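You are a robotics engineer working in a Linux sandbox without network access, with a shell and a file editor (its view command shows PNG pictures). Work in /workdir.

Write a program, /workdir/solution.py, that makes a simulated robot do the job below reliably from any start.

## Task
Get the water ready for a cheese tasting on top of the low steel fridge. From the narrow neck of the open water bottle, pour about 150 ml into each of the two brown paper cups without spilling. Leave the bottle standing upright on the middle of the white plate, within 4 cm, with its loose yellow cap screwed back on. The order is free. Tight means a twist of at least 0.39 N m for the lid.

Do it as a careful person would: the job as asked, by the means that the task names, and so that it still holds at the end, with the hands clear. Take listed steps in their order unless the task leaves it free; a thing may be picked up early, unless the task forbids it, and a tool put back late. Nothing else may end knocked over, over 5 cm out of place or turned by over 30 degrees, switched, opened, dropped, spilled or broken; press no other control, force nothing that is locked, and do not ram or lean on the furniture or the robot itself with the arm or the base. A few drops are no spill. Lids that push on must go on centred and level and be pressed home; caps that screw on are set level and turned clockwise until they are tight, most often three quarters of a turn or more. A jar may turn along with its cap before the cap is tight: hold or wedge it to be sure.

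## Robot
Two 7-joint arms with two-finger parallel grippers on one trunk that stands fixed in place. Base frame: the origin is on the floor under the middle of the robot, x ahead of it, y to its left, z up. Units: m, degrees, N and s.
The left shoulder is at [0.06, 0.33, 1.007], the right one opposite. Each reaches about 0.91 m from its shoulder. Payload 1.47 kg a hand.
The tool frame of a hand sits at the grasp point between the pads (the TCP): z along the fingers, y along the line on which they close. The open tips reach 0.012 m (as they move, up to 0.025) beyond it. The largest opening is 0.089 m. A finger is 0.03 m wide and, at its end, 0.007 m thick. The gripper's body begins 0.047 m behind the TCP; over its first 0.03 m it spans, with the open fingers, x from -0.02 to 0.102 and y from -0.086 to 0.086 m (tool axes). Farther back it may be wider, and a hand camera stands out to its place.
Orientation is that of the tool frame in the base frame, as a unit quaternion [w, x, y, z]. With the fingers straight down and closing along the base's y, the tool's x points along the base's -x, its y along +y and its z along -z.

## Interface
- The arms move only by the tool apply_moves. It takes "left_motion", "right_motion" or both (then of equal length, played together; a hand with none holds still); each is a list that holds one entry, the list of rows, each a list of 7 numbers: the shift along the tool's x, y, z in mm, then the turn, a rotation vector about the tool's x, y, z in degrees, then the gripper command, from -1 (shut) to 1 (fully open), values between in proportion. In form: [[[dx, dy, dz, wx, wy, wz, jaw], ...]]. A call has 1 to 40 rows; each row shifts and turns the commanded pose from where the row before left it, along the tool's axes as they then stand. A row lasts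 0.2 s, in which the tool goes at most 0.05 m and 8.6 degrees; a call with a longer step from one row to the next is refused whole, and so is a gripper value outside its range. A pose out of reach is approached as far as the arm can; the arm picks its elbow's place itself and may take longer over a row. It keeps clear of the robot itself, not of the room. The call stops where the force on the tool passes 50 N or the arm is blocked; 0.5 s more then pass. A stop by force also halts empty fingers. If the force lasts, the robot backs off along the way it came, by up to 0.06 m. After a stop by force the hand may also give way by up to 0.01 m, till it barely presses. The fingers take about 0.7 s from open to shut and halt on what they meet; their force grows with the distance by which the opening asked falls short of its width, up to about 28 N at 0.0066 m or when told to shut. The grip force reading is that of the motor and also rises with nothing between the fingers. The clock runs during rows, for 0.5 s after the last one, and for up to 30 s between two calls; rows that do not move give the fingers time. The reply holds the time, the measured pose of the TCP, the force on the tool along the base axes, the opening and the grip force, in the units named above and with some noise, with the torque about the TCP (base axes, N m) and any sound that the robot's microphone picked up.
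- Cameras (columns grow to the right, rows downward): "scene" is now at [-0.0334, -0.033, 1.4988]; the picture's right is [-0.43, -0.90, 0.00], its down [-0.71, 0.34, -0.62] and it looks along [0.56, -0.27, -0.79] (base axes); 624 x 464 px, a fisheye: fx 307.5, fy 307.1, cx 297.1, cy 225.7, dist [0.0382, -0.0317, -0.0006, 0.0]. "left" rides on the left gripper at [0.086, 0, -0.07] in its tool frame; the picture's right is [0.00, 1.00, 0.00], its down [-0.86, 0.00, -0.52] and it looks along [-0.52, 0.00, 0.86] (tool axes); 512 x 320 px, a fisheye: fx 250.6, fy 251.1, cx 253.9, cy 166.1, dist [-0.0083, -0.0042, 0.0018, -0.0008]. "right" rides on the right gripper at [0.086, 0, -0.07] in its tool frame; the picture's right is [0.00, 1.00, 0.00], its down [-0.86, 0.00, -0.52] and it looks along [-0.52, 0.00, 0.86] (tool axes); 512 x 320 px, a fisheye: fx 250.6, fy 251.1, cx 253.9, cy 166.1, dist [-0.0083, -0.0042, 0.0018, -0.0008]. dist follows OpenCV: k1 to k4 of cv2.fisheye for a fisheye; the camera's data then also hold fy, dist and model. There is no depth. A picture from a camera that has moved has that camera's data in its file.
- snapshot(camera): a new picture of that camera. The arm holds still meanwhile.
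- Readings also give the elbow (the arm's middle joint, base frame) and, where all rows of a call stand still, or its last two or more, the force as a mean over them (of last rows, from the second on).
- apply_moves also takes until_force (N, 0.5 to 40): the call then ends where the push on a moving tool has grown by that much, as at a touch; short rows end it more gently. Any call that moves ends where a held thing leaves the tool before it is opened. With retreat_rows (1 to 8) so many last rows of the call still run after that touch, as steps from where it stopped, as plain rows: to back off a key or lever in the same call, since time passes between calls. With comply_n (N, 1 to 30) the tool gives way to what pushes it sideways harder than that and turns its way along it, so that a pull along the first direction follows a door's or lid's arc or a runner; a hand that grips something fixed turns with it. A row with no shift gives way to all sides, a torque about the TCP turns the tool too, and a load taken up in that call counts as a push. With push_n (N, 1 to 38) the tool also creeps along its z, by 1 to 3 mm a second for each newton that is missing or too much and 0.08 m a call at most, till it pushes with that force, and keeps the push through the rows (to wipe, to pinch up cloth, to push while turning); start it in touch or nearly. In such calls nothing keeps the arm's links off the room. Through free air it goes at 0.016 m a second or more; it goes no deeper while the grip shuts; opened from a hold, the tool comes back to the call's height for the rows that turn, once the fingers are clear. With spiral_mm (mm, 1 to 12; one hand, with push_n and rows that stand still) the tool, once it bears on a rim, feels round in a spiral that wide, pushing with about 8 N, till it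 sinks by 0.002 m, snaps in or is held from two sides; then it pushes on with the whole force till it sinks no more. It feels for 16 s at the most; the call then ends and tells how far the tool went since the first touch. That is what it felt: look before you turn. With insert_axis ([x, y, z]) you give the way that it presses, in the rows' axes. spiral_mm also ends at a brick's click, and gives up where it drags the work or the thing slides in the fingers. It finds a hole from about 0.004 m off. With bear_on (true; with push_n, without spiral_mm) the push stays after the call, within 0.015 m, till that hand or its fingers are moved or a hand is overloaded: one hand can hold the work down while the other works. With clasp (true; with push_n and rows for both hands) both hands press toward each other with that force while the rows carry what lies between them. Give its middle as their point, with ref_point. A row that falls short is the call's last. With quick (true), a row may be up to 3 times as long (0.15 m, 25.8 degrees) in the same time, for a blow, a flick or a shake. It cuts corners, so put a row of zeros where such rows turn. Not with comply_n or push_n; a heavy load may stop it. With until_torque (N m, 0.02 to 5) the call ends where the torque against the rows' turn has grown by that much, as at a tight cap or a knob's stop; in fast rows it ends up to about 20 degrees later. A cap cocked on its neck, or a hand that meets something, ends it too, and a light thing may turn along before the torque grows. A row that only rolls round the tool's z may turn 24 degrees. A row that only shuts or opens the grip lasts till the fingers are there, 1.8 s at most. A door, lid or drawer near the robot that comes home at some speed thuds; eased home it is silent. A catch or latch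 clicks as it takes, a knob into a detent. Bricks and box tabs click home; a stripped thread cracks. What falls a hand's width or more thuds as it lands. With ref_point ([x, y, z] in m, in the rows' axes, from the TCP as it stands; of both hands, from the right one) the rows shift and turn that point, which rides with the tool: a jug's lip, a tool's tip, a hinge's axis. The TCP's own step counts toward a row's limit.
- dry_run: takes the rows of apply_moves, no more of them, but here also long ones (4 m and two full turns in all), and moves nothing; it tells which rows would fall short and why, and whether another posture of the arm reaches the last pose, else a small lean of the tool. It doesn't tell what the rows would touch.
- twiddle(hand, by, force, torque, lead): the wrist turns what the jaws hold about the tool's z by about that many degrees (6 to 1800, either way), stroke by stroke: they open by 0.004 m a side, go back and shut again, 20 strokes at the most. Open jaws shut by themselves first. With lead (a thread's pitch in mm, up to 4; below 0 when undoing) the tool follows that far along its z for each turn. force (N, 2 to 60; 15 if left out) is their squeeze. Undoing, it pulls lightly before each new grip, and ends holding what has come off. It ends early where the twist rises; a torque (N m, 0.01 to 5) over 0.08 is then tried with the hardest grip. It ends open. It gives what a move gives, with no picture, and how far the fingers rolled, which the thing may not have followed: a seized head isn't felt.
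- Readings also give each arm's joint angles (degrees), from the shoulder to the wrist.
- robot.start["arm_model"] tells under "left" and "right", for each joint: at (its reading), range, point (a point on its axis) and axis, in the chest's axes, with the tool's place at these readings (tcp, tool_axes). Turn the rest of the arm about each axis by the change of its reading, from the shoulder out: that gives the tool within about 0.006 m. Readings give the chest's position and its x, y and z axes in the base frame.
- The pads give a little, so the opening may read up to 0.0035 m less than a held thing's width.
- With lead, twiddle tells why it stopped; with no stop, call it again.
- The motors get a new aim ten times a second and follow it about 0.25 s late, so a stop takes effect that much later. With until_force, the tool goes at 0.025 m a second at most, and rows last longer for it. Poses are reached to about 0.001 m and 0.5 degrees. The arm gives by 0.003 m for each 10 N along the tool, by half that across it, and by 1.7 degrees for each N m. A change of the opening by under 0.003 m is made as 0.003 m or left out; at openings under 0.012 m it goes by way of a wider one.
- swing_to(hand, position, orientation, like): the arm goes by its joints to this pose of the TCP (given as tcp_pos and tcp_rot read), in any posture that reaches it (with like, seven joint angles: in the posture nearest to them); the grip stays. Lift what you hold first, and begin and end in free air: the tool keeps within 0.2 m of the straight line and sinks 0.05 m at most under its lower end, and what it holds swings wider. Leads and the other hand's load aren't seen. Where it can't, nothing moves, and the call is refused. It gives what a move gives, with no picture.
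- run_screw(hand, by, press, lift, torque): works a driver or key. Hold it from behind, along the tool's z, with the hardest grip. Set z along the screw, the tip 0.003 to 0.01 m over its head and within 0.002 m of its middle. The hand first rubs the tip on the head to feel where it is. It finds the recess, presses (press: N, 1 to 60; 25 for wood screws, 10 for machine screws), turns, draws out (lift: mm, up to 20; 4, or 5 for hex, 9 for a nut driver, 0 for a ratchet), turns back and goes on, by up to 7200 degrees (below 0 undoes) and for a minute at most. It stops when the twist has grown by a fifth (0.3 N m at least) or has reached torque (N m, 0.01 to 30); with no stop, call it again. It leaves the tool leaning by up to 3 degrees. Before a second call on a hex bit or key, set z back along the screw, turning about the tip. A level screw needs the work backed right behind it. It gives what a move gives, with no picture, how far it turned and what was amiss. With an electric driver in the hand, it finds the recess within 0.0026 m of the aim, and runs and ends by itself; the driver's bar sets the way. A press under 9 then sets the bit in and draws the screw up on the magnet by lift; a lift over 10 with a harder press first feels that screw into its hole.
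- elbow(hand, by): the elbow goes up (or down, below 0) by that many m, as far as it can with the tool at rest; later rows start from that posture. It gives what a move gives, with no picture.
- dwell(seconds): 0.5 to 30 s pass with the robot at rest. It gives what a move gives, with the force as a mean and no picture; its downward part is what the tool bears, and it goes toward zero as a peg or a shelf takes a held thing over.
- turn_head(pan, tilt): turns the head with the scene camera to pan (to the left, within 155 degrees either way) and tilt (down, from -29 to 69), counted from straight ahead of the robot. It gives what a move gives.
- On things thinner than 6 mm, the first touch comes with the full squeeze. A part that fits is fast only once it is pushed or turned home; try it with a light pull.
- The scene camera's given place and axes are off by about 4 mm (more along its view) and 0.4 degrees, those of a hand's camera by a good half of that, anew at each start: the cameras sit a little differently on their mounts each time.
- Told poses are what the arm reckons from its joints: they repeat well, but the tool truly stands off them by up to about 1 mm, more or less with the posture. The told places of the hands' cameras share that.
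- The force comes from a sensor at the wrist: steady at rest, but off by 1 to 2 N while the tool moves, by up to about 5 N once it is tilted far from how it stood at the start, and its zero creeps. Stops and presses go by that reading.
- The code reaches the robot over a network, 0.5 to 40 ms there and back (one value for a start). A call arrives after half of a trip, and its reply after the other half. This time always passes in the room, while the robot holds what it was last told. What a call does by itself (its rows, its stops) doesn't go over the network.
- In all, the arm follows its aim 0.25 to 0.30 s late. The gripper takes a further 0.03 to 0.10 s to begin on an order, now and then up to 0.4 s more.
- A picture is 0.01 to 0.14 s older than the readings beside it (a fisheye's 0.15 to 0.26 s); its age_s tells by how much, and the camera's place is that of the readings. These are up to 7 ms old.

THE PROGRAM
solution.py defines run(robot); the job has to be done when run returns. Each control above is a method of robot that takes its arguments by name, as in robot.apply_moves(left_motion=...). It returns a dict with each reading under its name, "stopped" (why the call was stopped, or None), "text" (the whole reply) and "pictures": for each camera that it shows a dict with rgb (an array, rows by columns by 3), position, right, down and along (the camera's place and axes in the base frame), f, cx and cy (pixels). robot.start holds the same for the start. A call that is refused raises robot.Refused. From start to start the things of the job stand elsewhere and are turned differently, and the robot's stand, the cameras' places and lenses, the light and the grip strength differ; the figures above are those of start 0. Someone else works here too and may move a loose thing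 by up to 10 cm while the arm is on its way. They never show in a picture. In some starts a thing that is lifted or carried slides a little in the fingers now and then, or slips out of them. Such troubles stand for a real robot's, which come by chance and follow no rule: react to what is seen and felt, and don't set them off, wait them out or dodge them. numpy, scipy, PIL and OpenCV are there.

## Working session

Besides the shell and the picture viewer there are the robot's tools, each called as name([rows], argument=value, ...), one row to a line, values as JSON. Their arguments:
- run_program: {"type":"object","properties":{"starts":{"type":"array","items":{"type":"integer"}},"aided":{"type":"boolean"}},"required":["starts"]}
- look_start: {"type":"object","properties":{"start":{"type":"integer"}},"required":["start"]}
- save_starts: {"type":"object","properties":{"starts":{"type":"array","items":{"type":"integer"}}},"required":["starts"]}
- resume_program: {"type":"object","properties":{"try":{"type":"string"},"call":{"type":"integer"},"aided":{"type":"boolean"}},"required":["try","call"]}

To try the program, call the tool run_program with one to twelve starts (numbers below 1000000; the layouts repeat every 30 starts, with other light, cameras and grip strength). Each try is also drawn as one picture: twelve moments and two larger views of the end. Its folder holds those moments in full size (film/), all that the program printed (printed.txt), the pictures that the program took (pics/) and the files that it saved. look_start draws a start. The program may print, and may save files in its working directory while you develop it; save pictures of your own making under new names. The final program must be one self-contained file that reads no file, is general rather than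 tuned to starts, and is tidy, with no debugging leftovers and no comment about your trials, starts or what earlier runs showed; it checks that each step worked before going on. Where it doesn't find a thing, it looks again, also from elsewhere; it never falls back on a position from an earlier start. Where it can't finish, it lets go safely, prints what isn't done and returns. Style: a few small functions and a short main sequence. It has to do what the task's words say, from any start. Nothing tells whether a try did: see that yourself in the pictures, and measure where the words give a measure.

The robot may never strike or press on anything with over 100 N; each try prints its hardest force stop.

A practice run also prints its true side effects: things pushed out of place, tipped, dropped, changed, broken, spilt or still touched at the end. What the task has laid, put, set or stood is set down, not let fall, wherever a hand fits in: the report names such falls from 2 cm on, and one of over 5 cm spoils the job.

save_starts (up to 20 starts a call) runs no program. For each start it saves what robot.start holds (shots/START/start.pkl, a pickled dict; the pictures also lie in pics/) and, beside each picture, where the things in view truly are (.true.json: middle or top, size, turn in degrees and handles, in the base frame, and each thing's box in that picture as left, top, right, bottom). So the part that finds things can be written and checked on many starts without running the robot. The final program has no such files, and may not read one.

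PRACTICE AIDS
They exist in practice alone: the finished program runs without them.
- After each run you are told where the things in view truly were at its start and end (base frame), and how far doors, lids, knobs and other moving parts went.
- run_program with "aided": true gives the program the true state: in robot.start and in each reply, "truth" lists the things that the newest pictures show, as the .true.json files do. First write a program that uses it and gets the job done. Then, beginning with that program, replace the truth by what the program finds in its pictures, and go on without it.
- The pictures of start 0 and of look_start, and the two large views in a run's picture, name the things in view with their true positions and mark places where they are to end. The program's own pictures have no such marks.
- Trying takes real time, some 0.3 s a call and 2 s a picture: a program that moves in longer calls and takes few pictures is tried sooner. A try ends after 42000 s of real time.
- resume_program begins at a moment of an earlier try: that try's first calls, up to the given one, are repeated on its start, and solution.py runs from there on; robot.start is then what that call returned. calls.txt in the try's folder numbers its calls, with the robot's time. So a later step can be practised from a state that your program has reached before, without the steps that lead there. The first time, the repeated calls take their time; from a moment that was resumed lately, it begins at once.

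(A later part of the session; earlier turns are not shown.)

View /workdir/view/a.png

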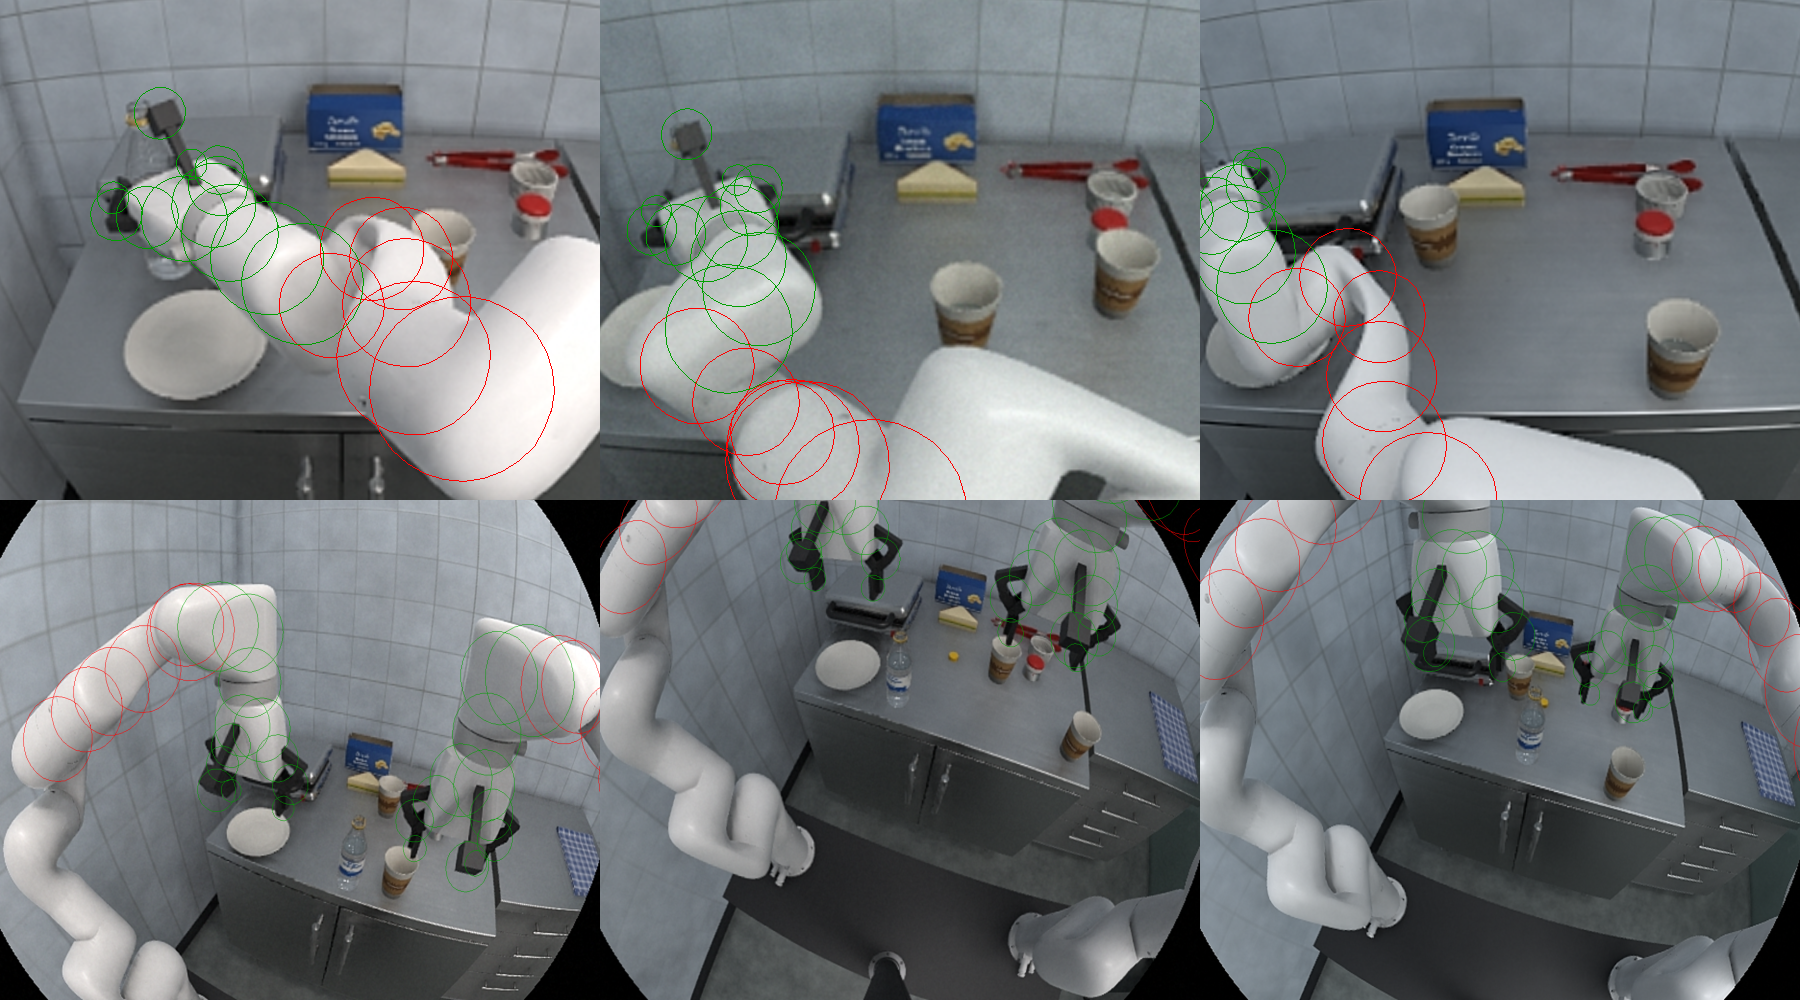

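```bash
cd /workdir && cat src/10_base.py src/20_sight.py
```

```text
"""Pour two cups of water, screw the cap on the bottle and stand the bottle on the plate."""
import cv2
import numpy as np
from scipy import ndimage
from scipy.spatial.transform import Rotation

# Sizes in metres; heights count from the foot of the thing.
TOP = 0.87
BOTTLE_H, BOTTLE_R, MOUTH_R = 0.213, 0.032, 0.0125
RING_H, RING_R = 0.198, 0.0154
CUP_H, CUP_R = 0.112, 0.045
CAP_H, CAP_R = 0.013, 0.016
PLATE_H, PLATE_R, PLATE_FLOOR = 0.02, 0.099, 0.009
CLUTTER_H = 0.11

# The hand, in its tool frame.
WIDE = 0.089
CAMERA, WRIST, FINGER_CORNER = (0.086, 0, -0.07), (-0.076, 0, -0.247), (-0.015, 0, 0.0245)
ARM_LENGTH = 0.649

GRASP_H, CLEAR_H = 0.118, 0.15

# Pouring, in millilitres: the aim, the flow a second, and how far the tilt runs ahead to keep up that flow.
SERVING, FLOW, HEAD = 150, 10, 45
# What the bottle keeps at a tilt in degrees.
KEPT, TILTS = (-200, 25, 88, 171, 260, 324, 378, 412, 444, 461, 470), (120, 96, 92, 88, 84, 81, 78, 75, 70, 65, 60)

CUPS = ("first cup", "second cup")
UP = np.array([0.0, 0.0, 1.0])


class Trouble(Exception):
    """A step that can't be done."""


# ---------------------------------------------------------------- geometry

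def turn(vector):
    return Rotation.from_rotvec(vector).as_matrix()


def turn_between(a, b):
    """The rotation vector that takes the axes a to the axes b."""
    return Rotation.from_matrix(b @ a.T).as_rotvec()


def heading(azimuth):
    return np.array([np.cos(np.radians(azimuth)), np.sin(np.radians(azimuth)), 0.0])


def bearing(vector):
    return np.degrees(np.arctan2(vector[1], vector[0]))


def above(xy, height):
    return np.array([xy[0], xy[1], TOP + height])


def axes(azimuth, pitch):
    """Tool axes: fingers toward the azimuth and pitched down, pads upright, camera uppermost."""
    z = np.cos(np.radians(pitch)) * heading(azimuth) - np.sin(np.radians(pitch)) * UP
    y = heading(azimuth - 90)
    return np.column_stack([np.cross(y, z), y, z])


class Pose:
    """A place with axes, in the base frame."""

    def __init__(self, position, frame):
        self.position, self.axes = np.array(position, float), frame

    def moved(self, shift):
        return Pose(self.position + shift, self.axes)

    def turned(self, vector, about):
        return Pose(about + turn(vector) @ (self.position - about), turn(vector) @ self.axes)

    def point(self, local):
        return self.position + np.asarray(local) @ self.axes.T

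    def local(self, point):
        return (point - self.position) @ self.axes

    def toward(self, other, share):
        return Pose(self.position + share * (other.position - self.position),
                    turn(share * turn_between(self.axes, other.axes)) @ self.axes)

    def gap(self, other):
        """Metres and degrees to the other pose."""
        return (np.linalg.norm(other.position - self.position),
                np.degrees(np.linalg.norm(turn_between(self.axes, other.axes))))


def grid(centre, reach, step):
    """Points of a square grid round a centre, as rows by columns by 2."""
    offsets = np.arange(-reach, reach + step / 2, step)
    return np.stack(np.meshgrid(centre[0] + offsets, centre[1] + offsets, indexing="ij"), -1)


# ---------------------------------------------------------------- sight

class View:
    """One picture, split into colour cues that can be read at points of the room."""

    def __init__(self, picture):
        self.picture = picture
        self.position = np.array(picture["position"])
        self.axes = np.array([picture[k] for k in ("right", "down", "along")])
        rgb = cv2.GaussianBlur(picture["rgb"].astype(np.float32), (0, 0), 0.7)
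        rgb /= np.median(rgb[rgb.min(2) > 25], axis=0)
        red, green, blue = np.moveaxis(rgb + 0.05, 2, 0)
        warm, ruddy = np.log(red / blue), np.log(red / green)
        lit = (red > 0.3) & (ruddy < 0.85)
        self.light = np.log((red + green + blue) / 3)
        self.cool = -warm
        self.brown = np.clip(warm / 0.3 - 0.8, 0, 1) * np.clip(ruddy / 0.1 - 0.7, 0, 1) * lit
        self.yellow = np.clip((green - blue) / (green + 0.2), 0, 1) * (ruddy < 0.55)

    def pixels(self, points):
        x, y, z = np.moveaxis((points - self.position) @ self.axes.T, -1, 0)
        off = np.hypot(x, y) + 1e-9
        angle = np.arctan2(off, z)
        bent = angle * np.polyval([*self.picture["dist"][::-1], 1], np.minimum(angle, 1.2) ** 2) / off
        return (self.picture["cx"] + self.picture["f"] * bent * x,
                self.picture["cy"] + self.picture["fy"] * bent * y)

    def read(self, cue, points):
        """The cue where the points show; nan outside the picture."""
        u, v = self.pixels(points)
        return ndimage.map_coordinates(cue, [v, u], order=1, cval=np.nan)

    def circle(self, cue, xy, radius, height, angles):
        """The cue along level circles; the angles count from the side that faces the camera."""
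        toward = self.position[:2] - xy
        angle = np.arctan2(toward[..., 1:], toward[..., :1]) + np.radians(angles)
        x, y = xy[..., :1] + radius * np.cos(angle), xy[..., 1:] + radius * np.sin(angle)
        return self.read(cue, np.stack(np.broadcast_arrays(x, y, TOP + height), -1))

    def step(self, cue, xy, radius, height, angles, gap):
        """How much higher the cue is just inside the circles than just outside."""
        return self.circle(cue, xy, radius - gap, height, angles) - self.circle(cue, xy, radius + gap, height, angles)


def mean(values):
    return np.nan_to_num(values).mean(-1)


def around(count):
    return np.arange(count) * 360 / count


def sleeve_score(view, xy):
    front = [-50, -25, 0, 25, 50]
    sleeve = sum(mean(view.circle(view.brown, xy, 0.029 + 0.12 * h, h, front)) for h in (0.03, 0.055, 0.08)) / 3
    return sleeve * (1 - mean(view.circle(view.brown, xy, 0.03, CUP_H, around(6))))


def rim_score(view, xy):
    return mean(np.minimum(np.abs(view.step(view.light, xy, CUP_R, CUP_H, around(48), 0.002)), 0.2)) / 0.2


def near_rim_score(view, xy):
    wall, rim, edge = (view.circle(view.light, xy, r, CUP_H, around(60)) for r in (0.037, 0.0428, 0.0457))
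    return mean(np.clip(np.minimum(rim - wall, rim - edge), -0.05, 0.12)) / 0.12


def cup_score(view, xy):
    pale = mean(np.clip(view.step(view.light, xy, CUP_R, CUP_H, around(12), 0.006), -0.1, 0.2)) / 0.2
    return sleeve_score(view, xy) + 0.5 * pale


def ring_score(view, xy, foot=0.0):
    ring, outside, inside = (-view.circle(view.cool, xy, r, foot + RING_H, around(12)) for r in (0.0145, 0.025, 0.004))
    return mean(np.clip(ring - np.maximum(outside, 0.5 * (inside + outside)), -0.1, 0.25)) / 0.25


def bottle_score(view, xy):
    label, band = (view.circle(view.cool, xy, BOTTLE_R, h, [-50, -25, 0, 25, 50]) for h in (0.098, 0.068))
    return ring_score(view, xy) + 0.4 * mean(np.clip((band - 2 * np.abs(label)) / 0.4, -0.5, 1))


def cap_score(view, xy, foot=0.0):
    inside, outside = (view.circle(view.yellow, xy, r, foot + CAP_H - 0.004, around(10)) for r in (0.011, 0.025))
    return mean(np.minimum(inside, 0.6) - 1.5 * outside) / 0.6


def cap_fit_score(view, xy, foot=0.0):
    return mean(np.clip(view.step(view.yellow, xy, CAP_R, foot + CAP_H - 0.003, around(36), 0.002), -0.6, 0.6)) / 0.5


def closed_score(view, xy):
    return cap_score(view, xy, BOTTLE_H - 0.005)


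def plate_score(view, xy):
    return mean(np.clip(view.step(view.light, xy, PLATE_R, PLATE_H, around(24), 0.007), -0.1, 0.2)) / 0.2


def peak(views, score, points, apart_from=()):
    """The point with the best mean score over the views, and that score."""
    total = sum(score(view, points) for view in views) / len(views)
    for other in apart_from:
        total[np.linalg.norm(points - other, axis=-1) < 2 * CUP_R] = 0
    best = np.unravel_index(total.argmax(), total.shape)
    return points[best], total[best]


def front_edge(views):
    """How far ahead the fridge top begins: where its steel meets the darker front."""
    x, y = np.meshgrid(np.arange(0.25, 0.6, 0.004), np.arange(-0.25, 0.35, 0.01), indexing="ij")
    points = np.dstack([x, y, np.full(x.shape, TOP)])
    rise = sum(np.nan_to_num(view.read(view.light, points + [0.012, 0, 0]) - view.read(view.light, points - [0.012, 0, 0]))
               for view in views)
    return x[np.median(rise, 1).argmax(), 0]


def clutter_points(views, front, known):
    """Places on the top where most views show something other than steel or the known pillars."""
    xy = grid((front + 0.5, 0.0), 0.48, 0.008)
    points = np.dstack([xy, np.full(xy.shape[:2], TOP)])
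    votes = []
    for view in views:
        edges = ndimage.gaussian_gradient_magnitude(view.light, 1.0)
        busy = (edges > 0.05) | (view.light < -0.7) | (np.abs(view.cool) > 0.25)
        vote = view.read(ndimage.binary_closing(busy, iterations=3).astype(float), points)
        for x, y, radius, height in known:
            for share in np.linspace(0, height, 8) / (view.position[2] - TOP):
                vote[np.linalg.norm(xy + share * (view.position[:2] - xy) - (x, y), axis=2) < radius + 0.016] = np.nan
        votes.append(vote)
    votes = np.array(votes)
    filled = ndimage.binary_opening(np.nansum(votes, 0) >= 0.75 * np.isfinite(votes).sum(0).clip(2))
    return xy[::2, ::2][filled[::2, ::2]]


def band_profile(view, frame, centres, heights):
    """How yellow the near side of the neck is at heights above ring centres, for a bottle with those axes."""
    angles = np.radians(np.arange(-60, 61, 15))
    near = np.array([[(-RING_R * np.cos(a), RING_R * np.sin(a), h) for a in angles] for h in heights])
    return mean(np.minimum(view.read(view.yellow, centres[..., None, None, :] + near @ frame.T), 0.6))


def ring_in_hand(view, frame, guess):
    """The centre of the ring of a bottle with these axes between the fingers, and how well it fits."""
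    sides = np.array([[(-0.004, s * r, h) for s in (-1, 1) for h in (-0.001, 0.001)] for r in (0.0141, 0.0159)])

    def score(view, centres):
        width = mean(np.minimum(view.read(view.yellow, centres[..., None, None, :] + sides @ frame.T), 0.6))
        return (band_profile(view, frame, centres, (-0.0035, -0.0015, 0.0015, 0.004)) @ [-0.5, 0.5, 0.5, -0.5]
                + width @ [0.5, -0.5]) / 0.9

    for reach, step in (((0.022, 0.008, 0.028), 0.0015), ((0.003, 0.0015, 0.0015), 0.0003)):
        offsets = np.stack(np.meshgrid(*(np.arange(-r, r + step / 2, step) for r in reach)), -1)
        guess, quality = peak([view], score, guess + offsets @ frame.T)
    return guess, quality


def water_in_cup(view, xy, expected):
    """Millilitres in the cup, from the edge of the water, which is bluer and darker than the paper."""
    levels = np.arange(0.004, 0.1, 0.0005)[:, None]
    radii = 0.0279 + 0.111 * levels
    volumes = np.cumsum(np.pi * radii ** 2 * 0.0005e6)
    edge = view.step(view.cool - 0.5 * view.light, xy, radii, levels, np.arange(70, 291, 4), 0.0012)
    score = mean(np.clip(edge, -0.15, 0.15)) * np.exp(-0.5 * ((volumes - expected) / 60) ** 2)
    return volumes[score.argmax()]
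```

```bash
cd /workdir && cat src/30_arm.py src/40_plan.py src/50_job.py
```

```text
# ---------------------------------------------------------------- arms

class Hand:
    """One arm with its gripper and camera; both hands share one dict of the latest readings."""

    def __init__(self, robot, side, readings):
        self.robot, self.side, self.readings = robot, side, readings
        self.shoulder = np.add(readings["chest position"], readings["arm_model"][side]["point"][0])
        self.outward = 1 if side == "left" else -1
        self.opening, self.holds, self.pitch = WIDE, None, None

    def __getitem__(self, name):
        return self.readings[f"{self.side}_{name}"]

    def call(self, control, **arguments):
        self.readings.update(getattr(self.robot, control)(**arguments))

    @property
    def pose(self):
        return Pose(self["tcp_pos"], Rotation.from_quat(np.roll(self["tcp_rot"], -1)).as_matrix())

    def slack(self, pose):
        """How much farther the arm could stretch."""
        return ARM_LENGTH - np.linalg.norm(pose.point(WRIST) - self.shoulder)

    def rows(self, poses, speed):
        """Rows that lead straight from pose to pose and end with one at rest."""
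        track = [self.pose]
        for goal in poses:
            metres, degrees = track[-1].gap(goal)
            count = int(max(metres / 0.04, degrees / 8) / speed) + 1
            track += [track[-1].toward(goal, k / count) for k in range(1, count + 1)]
        return [[*(1000 * a.local(b.position)).tolist(), *np.degrees(turn_between(a.axes, b.axes) @ a.axes).tolist(),
                 2 * self.opening / WIDE - 1] for a, b in zip(track, track[1:] + track[-1:])]

    def can_follow(self, poses):
        return "fall short" not in self.robot.dry_run(**{f"{self.side}_motion": [self.rows(poses, np.inf)]})["text"]

    def play(self, rows, **options):
        """Whether the rows ran to their end."""
        for first in range(0, len(rows), 40):
            self.call("apply_moves", **{f"{self.side}_motion": [rows[first:first + 40]]}, **options)
            if self.readings["stopped"]:
                return False
        return True

    def go(self, *poses, speed=1.0):
        done = self.play(self.rows(poses, speed))
        metres, degrees = self.pose.gap(poses[-1])
        if not done or metres > 0.008 or degrees > 4:
            raise Trouble(f"the {self.side} arm did not get to its place")

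    def feel(self, pose, force):
        """Creep toward the pose; whether something was touched on the way."""
        return not self.play(self.rows([pose], 0.06), until_force=force)

    def grip(self, opening):
        self.opening = opening
        self.play([[0, 0, 0, 0, 0, 0, 2 * opening / WIDE - 1]])

    def weight(self):
        self.call("dwell", seconds=1.0)
        return -self["mean force"][2]

    def look(self):
        return View(self.robot.snapshot(camera=self.side)["pictures"][self.side])


# ---------------------------------------------------------------- planning

def balls(hand, pose, opening, load):
    """Rows of x, y, z and radius that enclose the gripper, its load, the wrist and the forearm."""
    finger = opening / 2
    parts = [(0, finger + 0.004, 0.004, 0.017), (0, finger + 0.016, -0.04, 0.022), (0, 0.04, -0.075, 0.03),
             (0, 0.016, -0.11, 0.04), (0.092, 0, -0.072, 0.024), (0, 0, -0.17, 0.045), (0, 0, -0.22, 0.048),
             (WRIST[0], 0.015, WRIST[2], 0.05)]
    local = np.array([*parts, *np.multiply(parts, [1, -1, 1, 1]), *load])
    wrist = pose.point(WRIST)
    inward = (hand.shoulder - wrist) / np.linalg.norm(hand.shoulder - wrist)
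    forearm = [(*(wrist + along * inward), 0.045) for along in (0.07, 0.14, 0.21)]
    return np.vstack([np.column_stack([pose.point(local[:, :3]), local[:, 3]]), forearm])


def bottle_balls(pitch, held_at):
    """The bottle in the axes of a tool that holds it at that pitch and height."""
    axis = UP @ axes(0, pitch)
    return [(*((h - held_at) * axis), r) for h, r in ((0.025, 0.037), (0.065, 0.034), (0.105, 0.034), (0.145, 0.029))]


def room(spheres, pillars, front):
    """The least gap from the spheres to upright pillars (x, y, radius, height), and from the big ones to the top."""
    height, radius = spheres[:, 2:3] - TOP, spheres[:, 3:]
    apart = np.linalg.norm(spheres[:, None, :2] - pillars[:, :2], axis=2) - pillars[:, 2]
    to_pillars = np.hypot(apart.clip(0), (height - pillars[:, 3]).clip(0)) - radius
    to_top = np.hypot((front - spheres[:, :1]).clip(0), height.clip(0)) - radius
    return min(to_pillars.min(), to_top[radius > 0.039].min())


def choose(hand, ways, pillars, front, opening, load=()):
    """Of ways (bonus, poses, label), the poses and label of a roomy one that the arm can follow."""
    rated = []
    for bonus, poses, label in ways:
        slack = min(hand.slack(pose) for pose in poses)
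        if slack > 0.003:
            gap = min(room(balls(hand, pose, opening, load), pillars, front) for pose in poses)
            if gap > 0:
                rated.append((bonus + min(gap, 0.035) + 0.5 * min(slack, 0.04), poses, label))
    for _, poses, label in sorted(rated, key=lambda way: -way[0])[:25]:
        if hand.can_follow(poses):
            return poses, label
    raise Trouble(f"there is no free way for the {hand.side} arm")


def azimuths(hand, xy, spread, step):
    """Directions for the fingers, each with a small bonus for pointing away from the shoulder."""
    straight = bearing(xy - hand.shoulder[:2])
    return [(straight + off, -0.0002 * abs(off)) for off in range(-spread, spread + 1, step)]


def side_pose(xy, height, azimuth, pitch, ahead=0.0):
    return Pose(above(xy, height) - ahead * heading(azimuth), axes(azimuth, pitch))


def cap_pose(xy, height, azimuth, pitch):
    """The tool with the lowest corner of its fingers beside a cap whose foot is at that height."""
    frame = axes(azimuth, pitch)
    back = 0.015 if pitch > 85 else 0.009
    return Pose(above(xy, height + 0.002) - frame @ FINGER_CORNER - back * heading(azimuth), frame)


def tipped(azimuth, pitch, side, tilt):
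    """Tool axes that tip the bottle forward, at the angle side to the left of the fingers."""
    return turn(np.radians(tilt) * heading(azimuth + side + 90)) @ axes(azimuth, pitch)


def peering_pose(cup, azimuth, pitch, side):
    """The camera looks into the cup, past the neck of a bottle that can't run yet."""
    side = np.copysign(40, side)
    frame = tipped(azimuth, pitch, side, 45)
    return Pose(above(cup, 0.33) - 0.07 * heading(azimuth + side) - frame @ CAMERA, frame)


def pouring_pose(cup, azimuth, pitch, side, ring, tilt):
    """The lip of the bottle hangs just over the cup; ring is where the tool has the neck's ring."""
    frame, forward = tipped(azimuth, pitch, side, tilt), heading(azimuth + side)
    sin, cos = np.sin(np.radians(tilt)), np.cos(np.radians(tilt))
    lip = above(cup, max(CUP_H + 0.02, 0.06 + BOTTLE_H * cos + 0.02 * sin)) - 0.016 * forward
    from_ring = (BOTTLE_H - RING_H) * (sin * forward + cos * UP) + MOUTH_R * (cos * forward - sin * UP)
    return Pose(lip - from_ring - frame @ ring, frame)


# ---------------------------------------------------------------- knowing where things are

class Job:
    """The hands, the places of the things that stand on the top, and how far the work has come."""

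    def __init__(self, robot):
        readings = dict(robot.start)
        self.left, self.right = Hand(robot, "left", readings), Hand(robot, "right", readings)
        self.places, self.front, self.clutter = {}, None, None
        self.served = dict.fromkeys(CUPS, 0.0)
        self.in_bottle, self.capped = None, False

    def pillars(self, *but):
        sizes = {"bottle": (BOTTLE_R, BOTTLE_H + 0.015), "cap": (CAP_R, CAP_H), "plate": (PLATE_R, PLATE_H)}
        return [(*xy, *sizes.get(name, (CUP_R, CUP_H))) for name, xy in self.places.items() if name not in but]

    def choose(self, hand, ways, but, opening, load=(), extra=()):
        pillars = np.array([*self.pillars(*but), *extra, *((*xy, 0.004, CLUTTER_H) for xy in self.clutter)])
        return choose(hand, ways, pillars, self.front, opening, load)

    def foot(self):
        """The height of what the bottle stands on."""
        return PLATE_FLOOR * (np.linalg.norm(self.places["bottle"] - self.places["plate"]) < PLATE_R)


def head_view(job):
    return View(job.left.robot.snapshot(camera="scene")["pictures"]["scene"])


def parked(hand):
    return Pose([0.33, 0.34 * hand.outward, 1.36], axes(-20 * hand.outward, 45))


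def unfold(job):
    """Turn the hand cameras from the trunk to the work."""
    job.left.call("turn_head", pan=0, tilt=45)
    for hand in (job.left, job.right):
        aside = [0.36, 0.28 * hand.outward, 1.27]
        hand.go(Pose(aside, hand.pose.axes), Pose(aside, axes(-100 * hand.outward, 80)), parked(hand))


def search(views, score, step, apart_from=()):
    whole_top = grid((0.66, 0.02), 0.56, step)[int(0.2 / step):-int(0.2 / step)]
    return peak(views, score, whole_top, apart_from)


def find_things(job, views):
    """Name to (place, score over the least that counts) for all that stands on the top."""
    found, cups = {}, []
    for _ in CUPS:
        rough, quality = search(views, cup_score, 0.01, [xy for xy, _ in cups])
        xy, rim = peak(views, rim_score, grid(rough, 0.03, 0.002))
        cups.append((xy, (quality + rim) / 0.85))
    if CUPS[0] in job.places:
        cups.sort(key=lambda cup: np.linalg.norm(cup[0] - job.places[CUPS[0]]) - np.linalg.norm(cup[0] - job.places[CUPS[1]]))
    found.update(zip(CUPS, cups))
    for name, score, step, least in (("plate", plate_score, 0.008, 0.5), ("cap", cap_score, 0.005, 0.25),
                                     ("bottle", closed_score if job.capped else bottle_score, 0.005, 0.28)):
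        if name not in (job.left.holds, job.right.holds) and not (name == "cap" and job.capped):
            xy, quality = search(views, score, step)
            found[name] = xy, quality / least
    return found


def survey(job):
    """Look over the top from several places, and from further ones while something is missing."""
    for x, z, pitch in ((0.41, 1.27, 28), (0.48, 1.33, 45), (0.36, 1.22, 15)):
        views = []
        for hand in (job.left, job.right):
            if hand.holds != "bottle":
                for pose in [Pose([x, y * hand.outward, z], axes(-80 * y * hand.outward, pitch)) for y in (0.25, 0.1)] + [parked(hand)]:
                    hand.go(pose)
                    views.append(hand.look())
        views.append(head_view(job))
        found = find_things(job, views)
        missing = [name for name, (_, quality) in found.items() if quality < 1]
        job.places.update({name: xy for name, (xy, quality) in found.items() if quality >= 1})
        if not missing:
            if job.clutter is None:
                job.front = front_edge(views)
                job.clutter = clutter_points(views, job.front, job.pillars())
            return
    raise Trouble(f"the {' and the '.join(missing)} can't be found")


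def locate(views, score, guess, least, name):
    """The exact place of a thing that should be near the guess."""
    rough, quality = peak(views, score, grid(guess, 0.04, 0.002))
    if quality < least or np.linalg.norm(rough - guess) > 0.02:
        raise Trouble(f"the {name} is not where it was")
    return peak(views, score, grid(rough, 0.003, 0.0005))[0]


def approach(job, hand, name, poses, score, least):
    """Go through the poses, following the thing by sight; the last pose, corrected, is left to do."""
    planned = job.places[name]
    for pose in poses[:-1]:
        hand.go(pose.moved([*(job.places[name] - planned), 0]))
        job.places[name] = locate([hand.look()], score, planned, least, name)
    return poses[-1].moved([*(job.places[name] - planned), 0])


def bottle_axes(hand):
    """Forward, left and up of the held bottle; the grip narrows it."""
    return hand.pose.axes @ axes(0, hand.pitch).T * [1, min(1, (hand["grip_width"] + 0.002) / (2 * BOTTLE_R)), 1]


def held_ring(hand, view):
    """Where the tool has the bottle's ring."""
    frame = bottle_axes(hand)
    ring, quality = ring_in_hand(view, frame, hand.pose.position + (RING_H - GRASP_H) * frame[:, 2])
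    if quality < 0.45:
        raise Trouble("the bottle does not sit right in the hand")
    return hand.pose.local(ring)
```

```bash
cd /workdir && cat src/60_steps.py; cat dev/trace.py; cat dev/build.sh
```

```text
# ---------------------------------------------------------------- pouring

def close_on(job, hand, name, width, squeeze):
    hand.grip(width - squeeze)
    if not width - 0.6 * squeeze - 0.002 < hand["grip_width"] < width + 0.004:
        raise Trouble(f"the {hand.side} hand missed the {name}")
    hand.holds = name


def let_go(hand, opening):
    hand.grip(opening)
    hand.holds = None


def lifted(hand, pose):
    """The hand over that pose, with the bottle upright and its foot above the cups."""
    return Pose(above(pose.position, GRASP_H + CLEAR_H), axes(bearing(pose.axes[:, 1]) + 90, hand.pitch))


def take_bottle(job):
    hand, xy = job.right, job.places["bottle"]
    stages = ((0.15, 0.06), (0.07, 0.04), (0.02, 0.012), (0, 0))
    ways = [(bonus - 0.001 * pitch, [side_pose(xy, job.foot() + GRASP_H + up, azimuth, pitch, back) for up, back in stages], pitch)
            for azimuth, bonus in azimuths(hand, xy, 72, 3) for pitch in (10, 18)]
    poses, hand.pitch = job.choose(hand, ways, ["bottle"], WIDE)
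    hand.opening = WIDE
    grasp = approach(job, hand, "bottle", [*poses[:2], poses[3]], ring_score, 0.45)
    hand.go(grasp.moved(poses[2].position - poses[3].position), grasp, speed=0.4)
    bare = hand.weight()
    close_on(job, hand, "bottle", 2 * BOTTLE_R, 0.014)
    del job.places["bottle"]
    hand.go(grasp.moved(0.02 * UP), speed=0.3)
    job.in_bottle = (hand.weight() - bare - 0.3) / 0.00981
    hand.go(lifted(hand, grasp), speed=0.7)


def tilt_for(kept):
    return np.interp(kept, KEPT, TILTS)


def pour(job, pose_at, amount):
    """Tip the bottle at the pace of a thin, even stream till about that much has left it."""
    hand, ready = job.right, tilt_for(job.in_bottle + 20) - 6
    running = tilt_for(job.in_bottle - HEAD - np.arange(0, amount, 0.2 * FLOW))
    hand.go(pose_at(ready), speed=0.6)
    job.in_bottle -= amount
    hand.go(*map(pose_at, [*np.arange(ready, running[0], 1.2), *running, *(running[-1] - np.arange(2.5, 16, 2.5))]))


def fill_cup(job, name):
    hand = job.right
    if not hand.holds:
        take_bottle(job)
    cup, ring = job.places[name], held_ring(hand, hand.look())
    ways = []
    for azimuth, bonus in azimuths(hand, cup, 80, 10):
        for side in (-65, -50, -35, 35, 50, 65):
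            peering = peering_pose(cup, azimuth, hand.pitch, side)
            upright = Pose(above(peering.position, GRASP_H + CLEAR_H), axes(azimuth, hand.pitch))
            pouring = [pouring_pose(cup, azimuth, hand.pitch, side, ring, tilt) for tilt in (66, 78, 100)]
            ways.append((bonus - 0.0002 * abs(side), [upright, peering, *pouring], (azimuth, hand.pitch, side)))
    (upright, peering, *_), stance = job.choose(hand, ways, [name], 0.06, bottle_balls(hand.pitch, GRASP_H))
    hand.go(upright, peering, speed=0.7)
    unserved_weight = hand.weight() + 0.00981 * job.served[name]
    for _ in range(8):
        weighed, view = (unserved_weight - hand.weight()) / 0.00981, hand.look()
        job.places[name] = locate([view], near_rim_score, cup, 0.25, name)
        job.served[name] = water_in_cup(view, job.places[name], weighed)
        if job.served[name] > SERVING - 10:
            return hand.go(upright, speed=0.7)
        ring = held_ring(hand, view)
        pour(job, lambda tilt: pouring_pose(job.places[name], *stance, ring, tilt), min(SERVING - job.served[name], 85))
        hand.go(peering, speed=0.6)
    raise Trouble(f"the {name} does not fill")


# ---------------------------------------------------------------- closing

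def take_cap(job):
    hand, xy = job.left, job.places["cap"]
    ways = [(bonus + 0.0003 * pitch, [cap_pose(xy, h, azimuth, pitch) for h in (0.16, 0.08, 0.03, 0)], pitch)
            for azimuth, bonus in azimuths(hand, xy, 90, 10) for pitch in (90, 75, 60, 50, 40)]
    poses, hand.pitch = job.choose(hand, ways, ["cap"], 0.05)
    hand.opening = 0.05
    hand.go(poses[0].moved([-0.08, 0, 0.1]))
    hand.feel(approach(job, hand, "cap", poses, cap_fit_score, 0.55), 4)
    close_on(job, hand, "cap", 2 * CAP_R, 0.007)
    del job.places["cap"]
    hand.go(hand.pose.moved(0.16 * UP), poses[0].moved([-0.08, 0, 0.1]), parked(hand), speed=0.7)


def steadying_pose(xy, foot, azimuth):
    """The right hand holds the standing bottle with its camera clear of the neck."""
    return side_pose(xy, foot + GRASP_H + 0.002, azimuth, 0, 0.008)


def stand_bottle(job):
    """Stand the bottle on the plate, or beside it where the plate is out of reach, and keep hold of it."""
    hand, plate = job.right, job.places["plate"]
    if not hand.holds:
        take_bottle(job)
    spots = [xy for xy in grid(plate, 0.3, 0.03).reshape(-1, 2) if np.linalg.norm(xy - plate) > PLATE_R + 0.05
             and xy[0] > job.front + 0.06 and job.left.slack(cap_pose(xy, 0.27, 0, 90)) > 0.02]
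    held_at = RING_H - held_ring(hand, hand.look()) @ (UP @ axes(0, hand.pitch))
    ways = []
    for xy, foot, merit in [(plate, PLATE_FLOOR, 0)] + [(xy, 0, -0.2 * np.linalg.norm(xy - plate)) for xy in spots]:
        for azimuth, bonus in azimuths(hand, xy, 40, 10):
            down = [side_pose(xy, foot + held_at + up, azimuth, hand.pitch) for up in (CLEAR_H, 0.015)]
            ways.append((merit + bonus, [*down, steadying_pose(xy, foot, azimuth)], xy))
    (over, near, steadying), xy = job.choose(hand, ways, ["plate"], WIDE, bottle_balls(hand.pitch, held_at))
    hand.go(over, speed=0.7)
    job.places["plate"] = locate([job.left.look(), head_view(job)], plate_score, plate, 0.45, "plate")
    hand.go(near, speed=0.5)
    if not hand.feel(near.moved(-0.035 * UP), 4):
        raise Trouble("the bottle does not touch down")
    job.places["bottle"] = xy
    let_go(hand, WIDE)
    hand.go(steadying, speed=0.4)
    close_on(job, hand, "bottle", 2 * BOTTLE_R, 0.015)
    hand.pitch = 0


def right_hand_pillars(job):
    pose = job.right.pose
    return [(*pose.point(local)[:2], radius, pose.point(local)[2] - TOP + radius)
            for local, radius in ((CAMERA, 0.025), ((0, 0, -0.09), 0.06), ((0, 0, -0.2), 0.06))]


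def seat_cap(job):
    hand, xy, foot = job.left, job.places["bottle"], job.foot()
    neck = foot + BOTTLE_H
    ways = [(bonus, [cap_pose(xy - 0.04 * heading(azimuth)[:2], neck + 0.045, azimuth, hand.pitch),
                     cap_pose(xy, neck + 0.006, azimuth, hand.pitch)], None)
            for azimuth, bonus in azimuths(hand, xy, 70, 10)]
    (aside, over), _ = job.choose(hand, ways, ["bottle"], 0.05, extra=right_hand_pillars(job))
    hand.go(aside.moved(0.04 * UP), aside, speed=0.7)
    view = hand.look()
    ring = locate([view], lambda v, p: ring_score(v, p, foot), xy, 0.45, "neck")
    cap = locate([view], lambda v, p: cap_fit_score(v, p, neck + 0.045), xy + (aside.position - over.position)[:2], 0.45, "cap")
    over = Pose([*(hand.pose.position[:2] + ring - cap), over.position[2]], over.axes)
    hand.go(over.moved(0.01 * UP), over, speed=0.4)
    hand.feel(over.moved(-0.025 * UP), 4)
    job.places["bottle"] = ring
    let_go(hand, 0.05)
    hand.go(hand.pose.moved(0.04 * UP), speed=0.5)


def screw_cap(job):
    hand, xy, neck = job.left, job.places["bottle"], job.foot() + BOTTLE_H
    frame = axes(bearing(job.right.pose.axes[:, 2]), 90)
    hand.go(Pose(above(xy, neck + 0.055), frame))
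    hand.go(Pose(above(xy, neck + 0.015), frame), speed=0.3)
    hand.call("twiddle", hand=hand.side, by=720, force=15, torque=0.5, lead=3)
    job.capped = True
    hand.go(hand.pose.moved(0.06 * UP), speed=0.5)
    hand.go(parked(hand))


def withdraw(hand):
    let_go(hand, WIDE)
    hand.go(hand.pose.moved(0.02 * UP - 0.015 * hand.pose.axes[:, 2]), hand.pose.moved(0.2 * UP - 0.07 * hand.pose.axes[:, 2]), speed=0.6)
    hand.go(parked(hand))


def run(robot):
    job = Job(robot)
    unfold(job)
    survey(job)
    for name in CUPS:
        fill_cup(job, name)
    job.right.go(Pose([0.4, -0.3, TOP + GRASP_H + CLEAR_H], axes(10, job.right.pitch)), speed=0.7)
    take_cap(job)
    stand_bottle(job)
    seat_cap(job)
    screw_cap(job)
    withdraw(job.right)


import time, pickle, sys
KNOWN = {}
np.set_printoptions(precision=4, suppress=True, linewidth=250)
LOG = open('log.txt', 'w'); SPY = None; VIEWS = []
def log(*a):
    print(f"[{SPY.n} {SPY.last['clock']:.0f}s]", *a, file=LOG, flush=True)
class Spy:
    def __init__(s, robot):
        s.r = robot; s.start = robot.start; s.Refused = robot.Refused; s.note(robot.start); s.n = 0; s.last = dict(robot.start); s.t0 = time.time()
    def note(s, r):
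        for n in set(t['name'] for t in r.get('truth', [])): KNOWN[n] = [t for t in r['truth'] if t['name'] == n]
    def __getattr__(s, name):
        def f(**kw):
            r = getattr(s.r, name)(**kw); s.note(r); s.n += 1; s.last.update(r)
            if name == 'dry_run':
                if 'fall short' in r['text']: log('dry', r['text'][:200])
            elif name == 'snapshot':
                VIEWS.append((s.n, kw['camera'], {k: v for k, v in s.last.items() if k not in ('pictures', 'text', 'arm_model')}, r['pictures'][kw['camera']]))
            else:
                ex = [l for l in r['text'].split('\n') if l and not l.startswith(('left_', 'right_', 'chest', 'head', 'clock', 'left joints', 'right joints'))]
                if ex or r.get('stopped'): log(name, ex)
            return r
        return f
def tr(name):
    return [(t['centre'], t.get('tilt'), t.get('yaw')) for t in KNOWN.get(name, [])]
def traced(name, show):
    inner = globals()[name]
    def f(*a, **k):
        try: r = inner(*a, **k)
        except Exception as e:
            log(name, 'RAISED', repr(e)); raise
        log(name, *show(r, *a)); return r
    globals()[name] = f
def hs(h): return (h['tcp_pos'], 'F', h['contact_force'], 'w', h['grip_width'], h['finger_force'], 'q', np.round(h['joint angles']))
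_loc = locate
def locate(views, score, guess, least, name):
    r, q = peak(views, score, grid(guess, 0.04, 0.002))
    log('locate', name, r, round(float(q), 2), 'guess', guess, tr({'cap': 'lid', 'plate': 'tasting plate', 'bottle': 'water bottle', 'neck': 'water bottle'}.get(name, 'paper cup')))
    return _loc(views, score, guess, least, name)
traced('find_things', lambda r, *a: [{k: (v[0].round(3).tolist(), round(float(v[1]), 2)) for k, v in r.items()}])
traced('choose', lambda r, hand, ways, pillars, front, opening, load=(): [r[1], 'az', round(bearing(r[0][-1].axes[:, 1]) + 90), 'room', round(min(room(balls(hand, p, opening, load), pillars, front) for p in r[0]), 3), 'slack', round(min(map(hand.slack, r[0])), 3)])
traced('ring_in_hand', lambda r, view, frame, guess: [((r[0] - guess) @ frame * 1000).round(1), round(float(r[1]), 2), tr('water bottle')])
traced('water_in_cup', lambda r, view, xy, e: [round(r), 'weighed', round(e)])
traced('pour', lambda r, job, p, amount: [round(amount), 'left', round(job.in_bottle)])
traced('take_bottle', lambda r, job: [round(job.in_bottle), *hs(job.right)])
traced('close_on', lambda r, job, hand, *a: hs(hand))
traced('let_go', lambda r, hand, *a: [*hs(hand), tr('lid'), tr('water bottle')])
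traced('screw_cap', lambda r, job: [tr('lid'), tr('water bottle')])
_run = run
def run(robot):
    global SPY
    SPY = Spy(robot)
    try: _run(SPY)
    finally:
        log('end real', round(time.time() - SPY.t0)); pickle.dump(VIEWS, open('views.pkl', 'wb'))
#!/bin/bash
# build.sh [dev]  -> solution.py
cd /workdir
if [ "$1" = dev ]; then shift; cat src/*.py dev/trace.py "$@" > solution.py; else cat src/*.py > solution.py; fi
python3 -m py_compile solution.py
```

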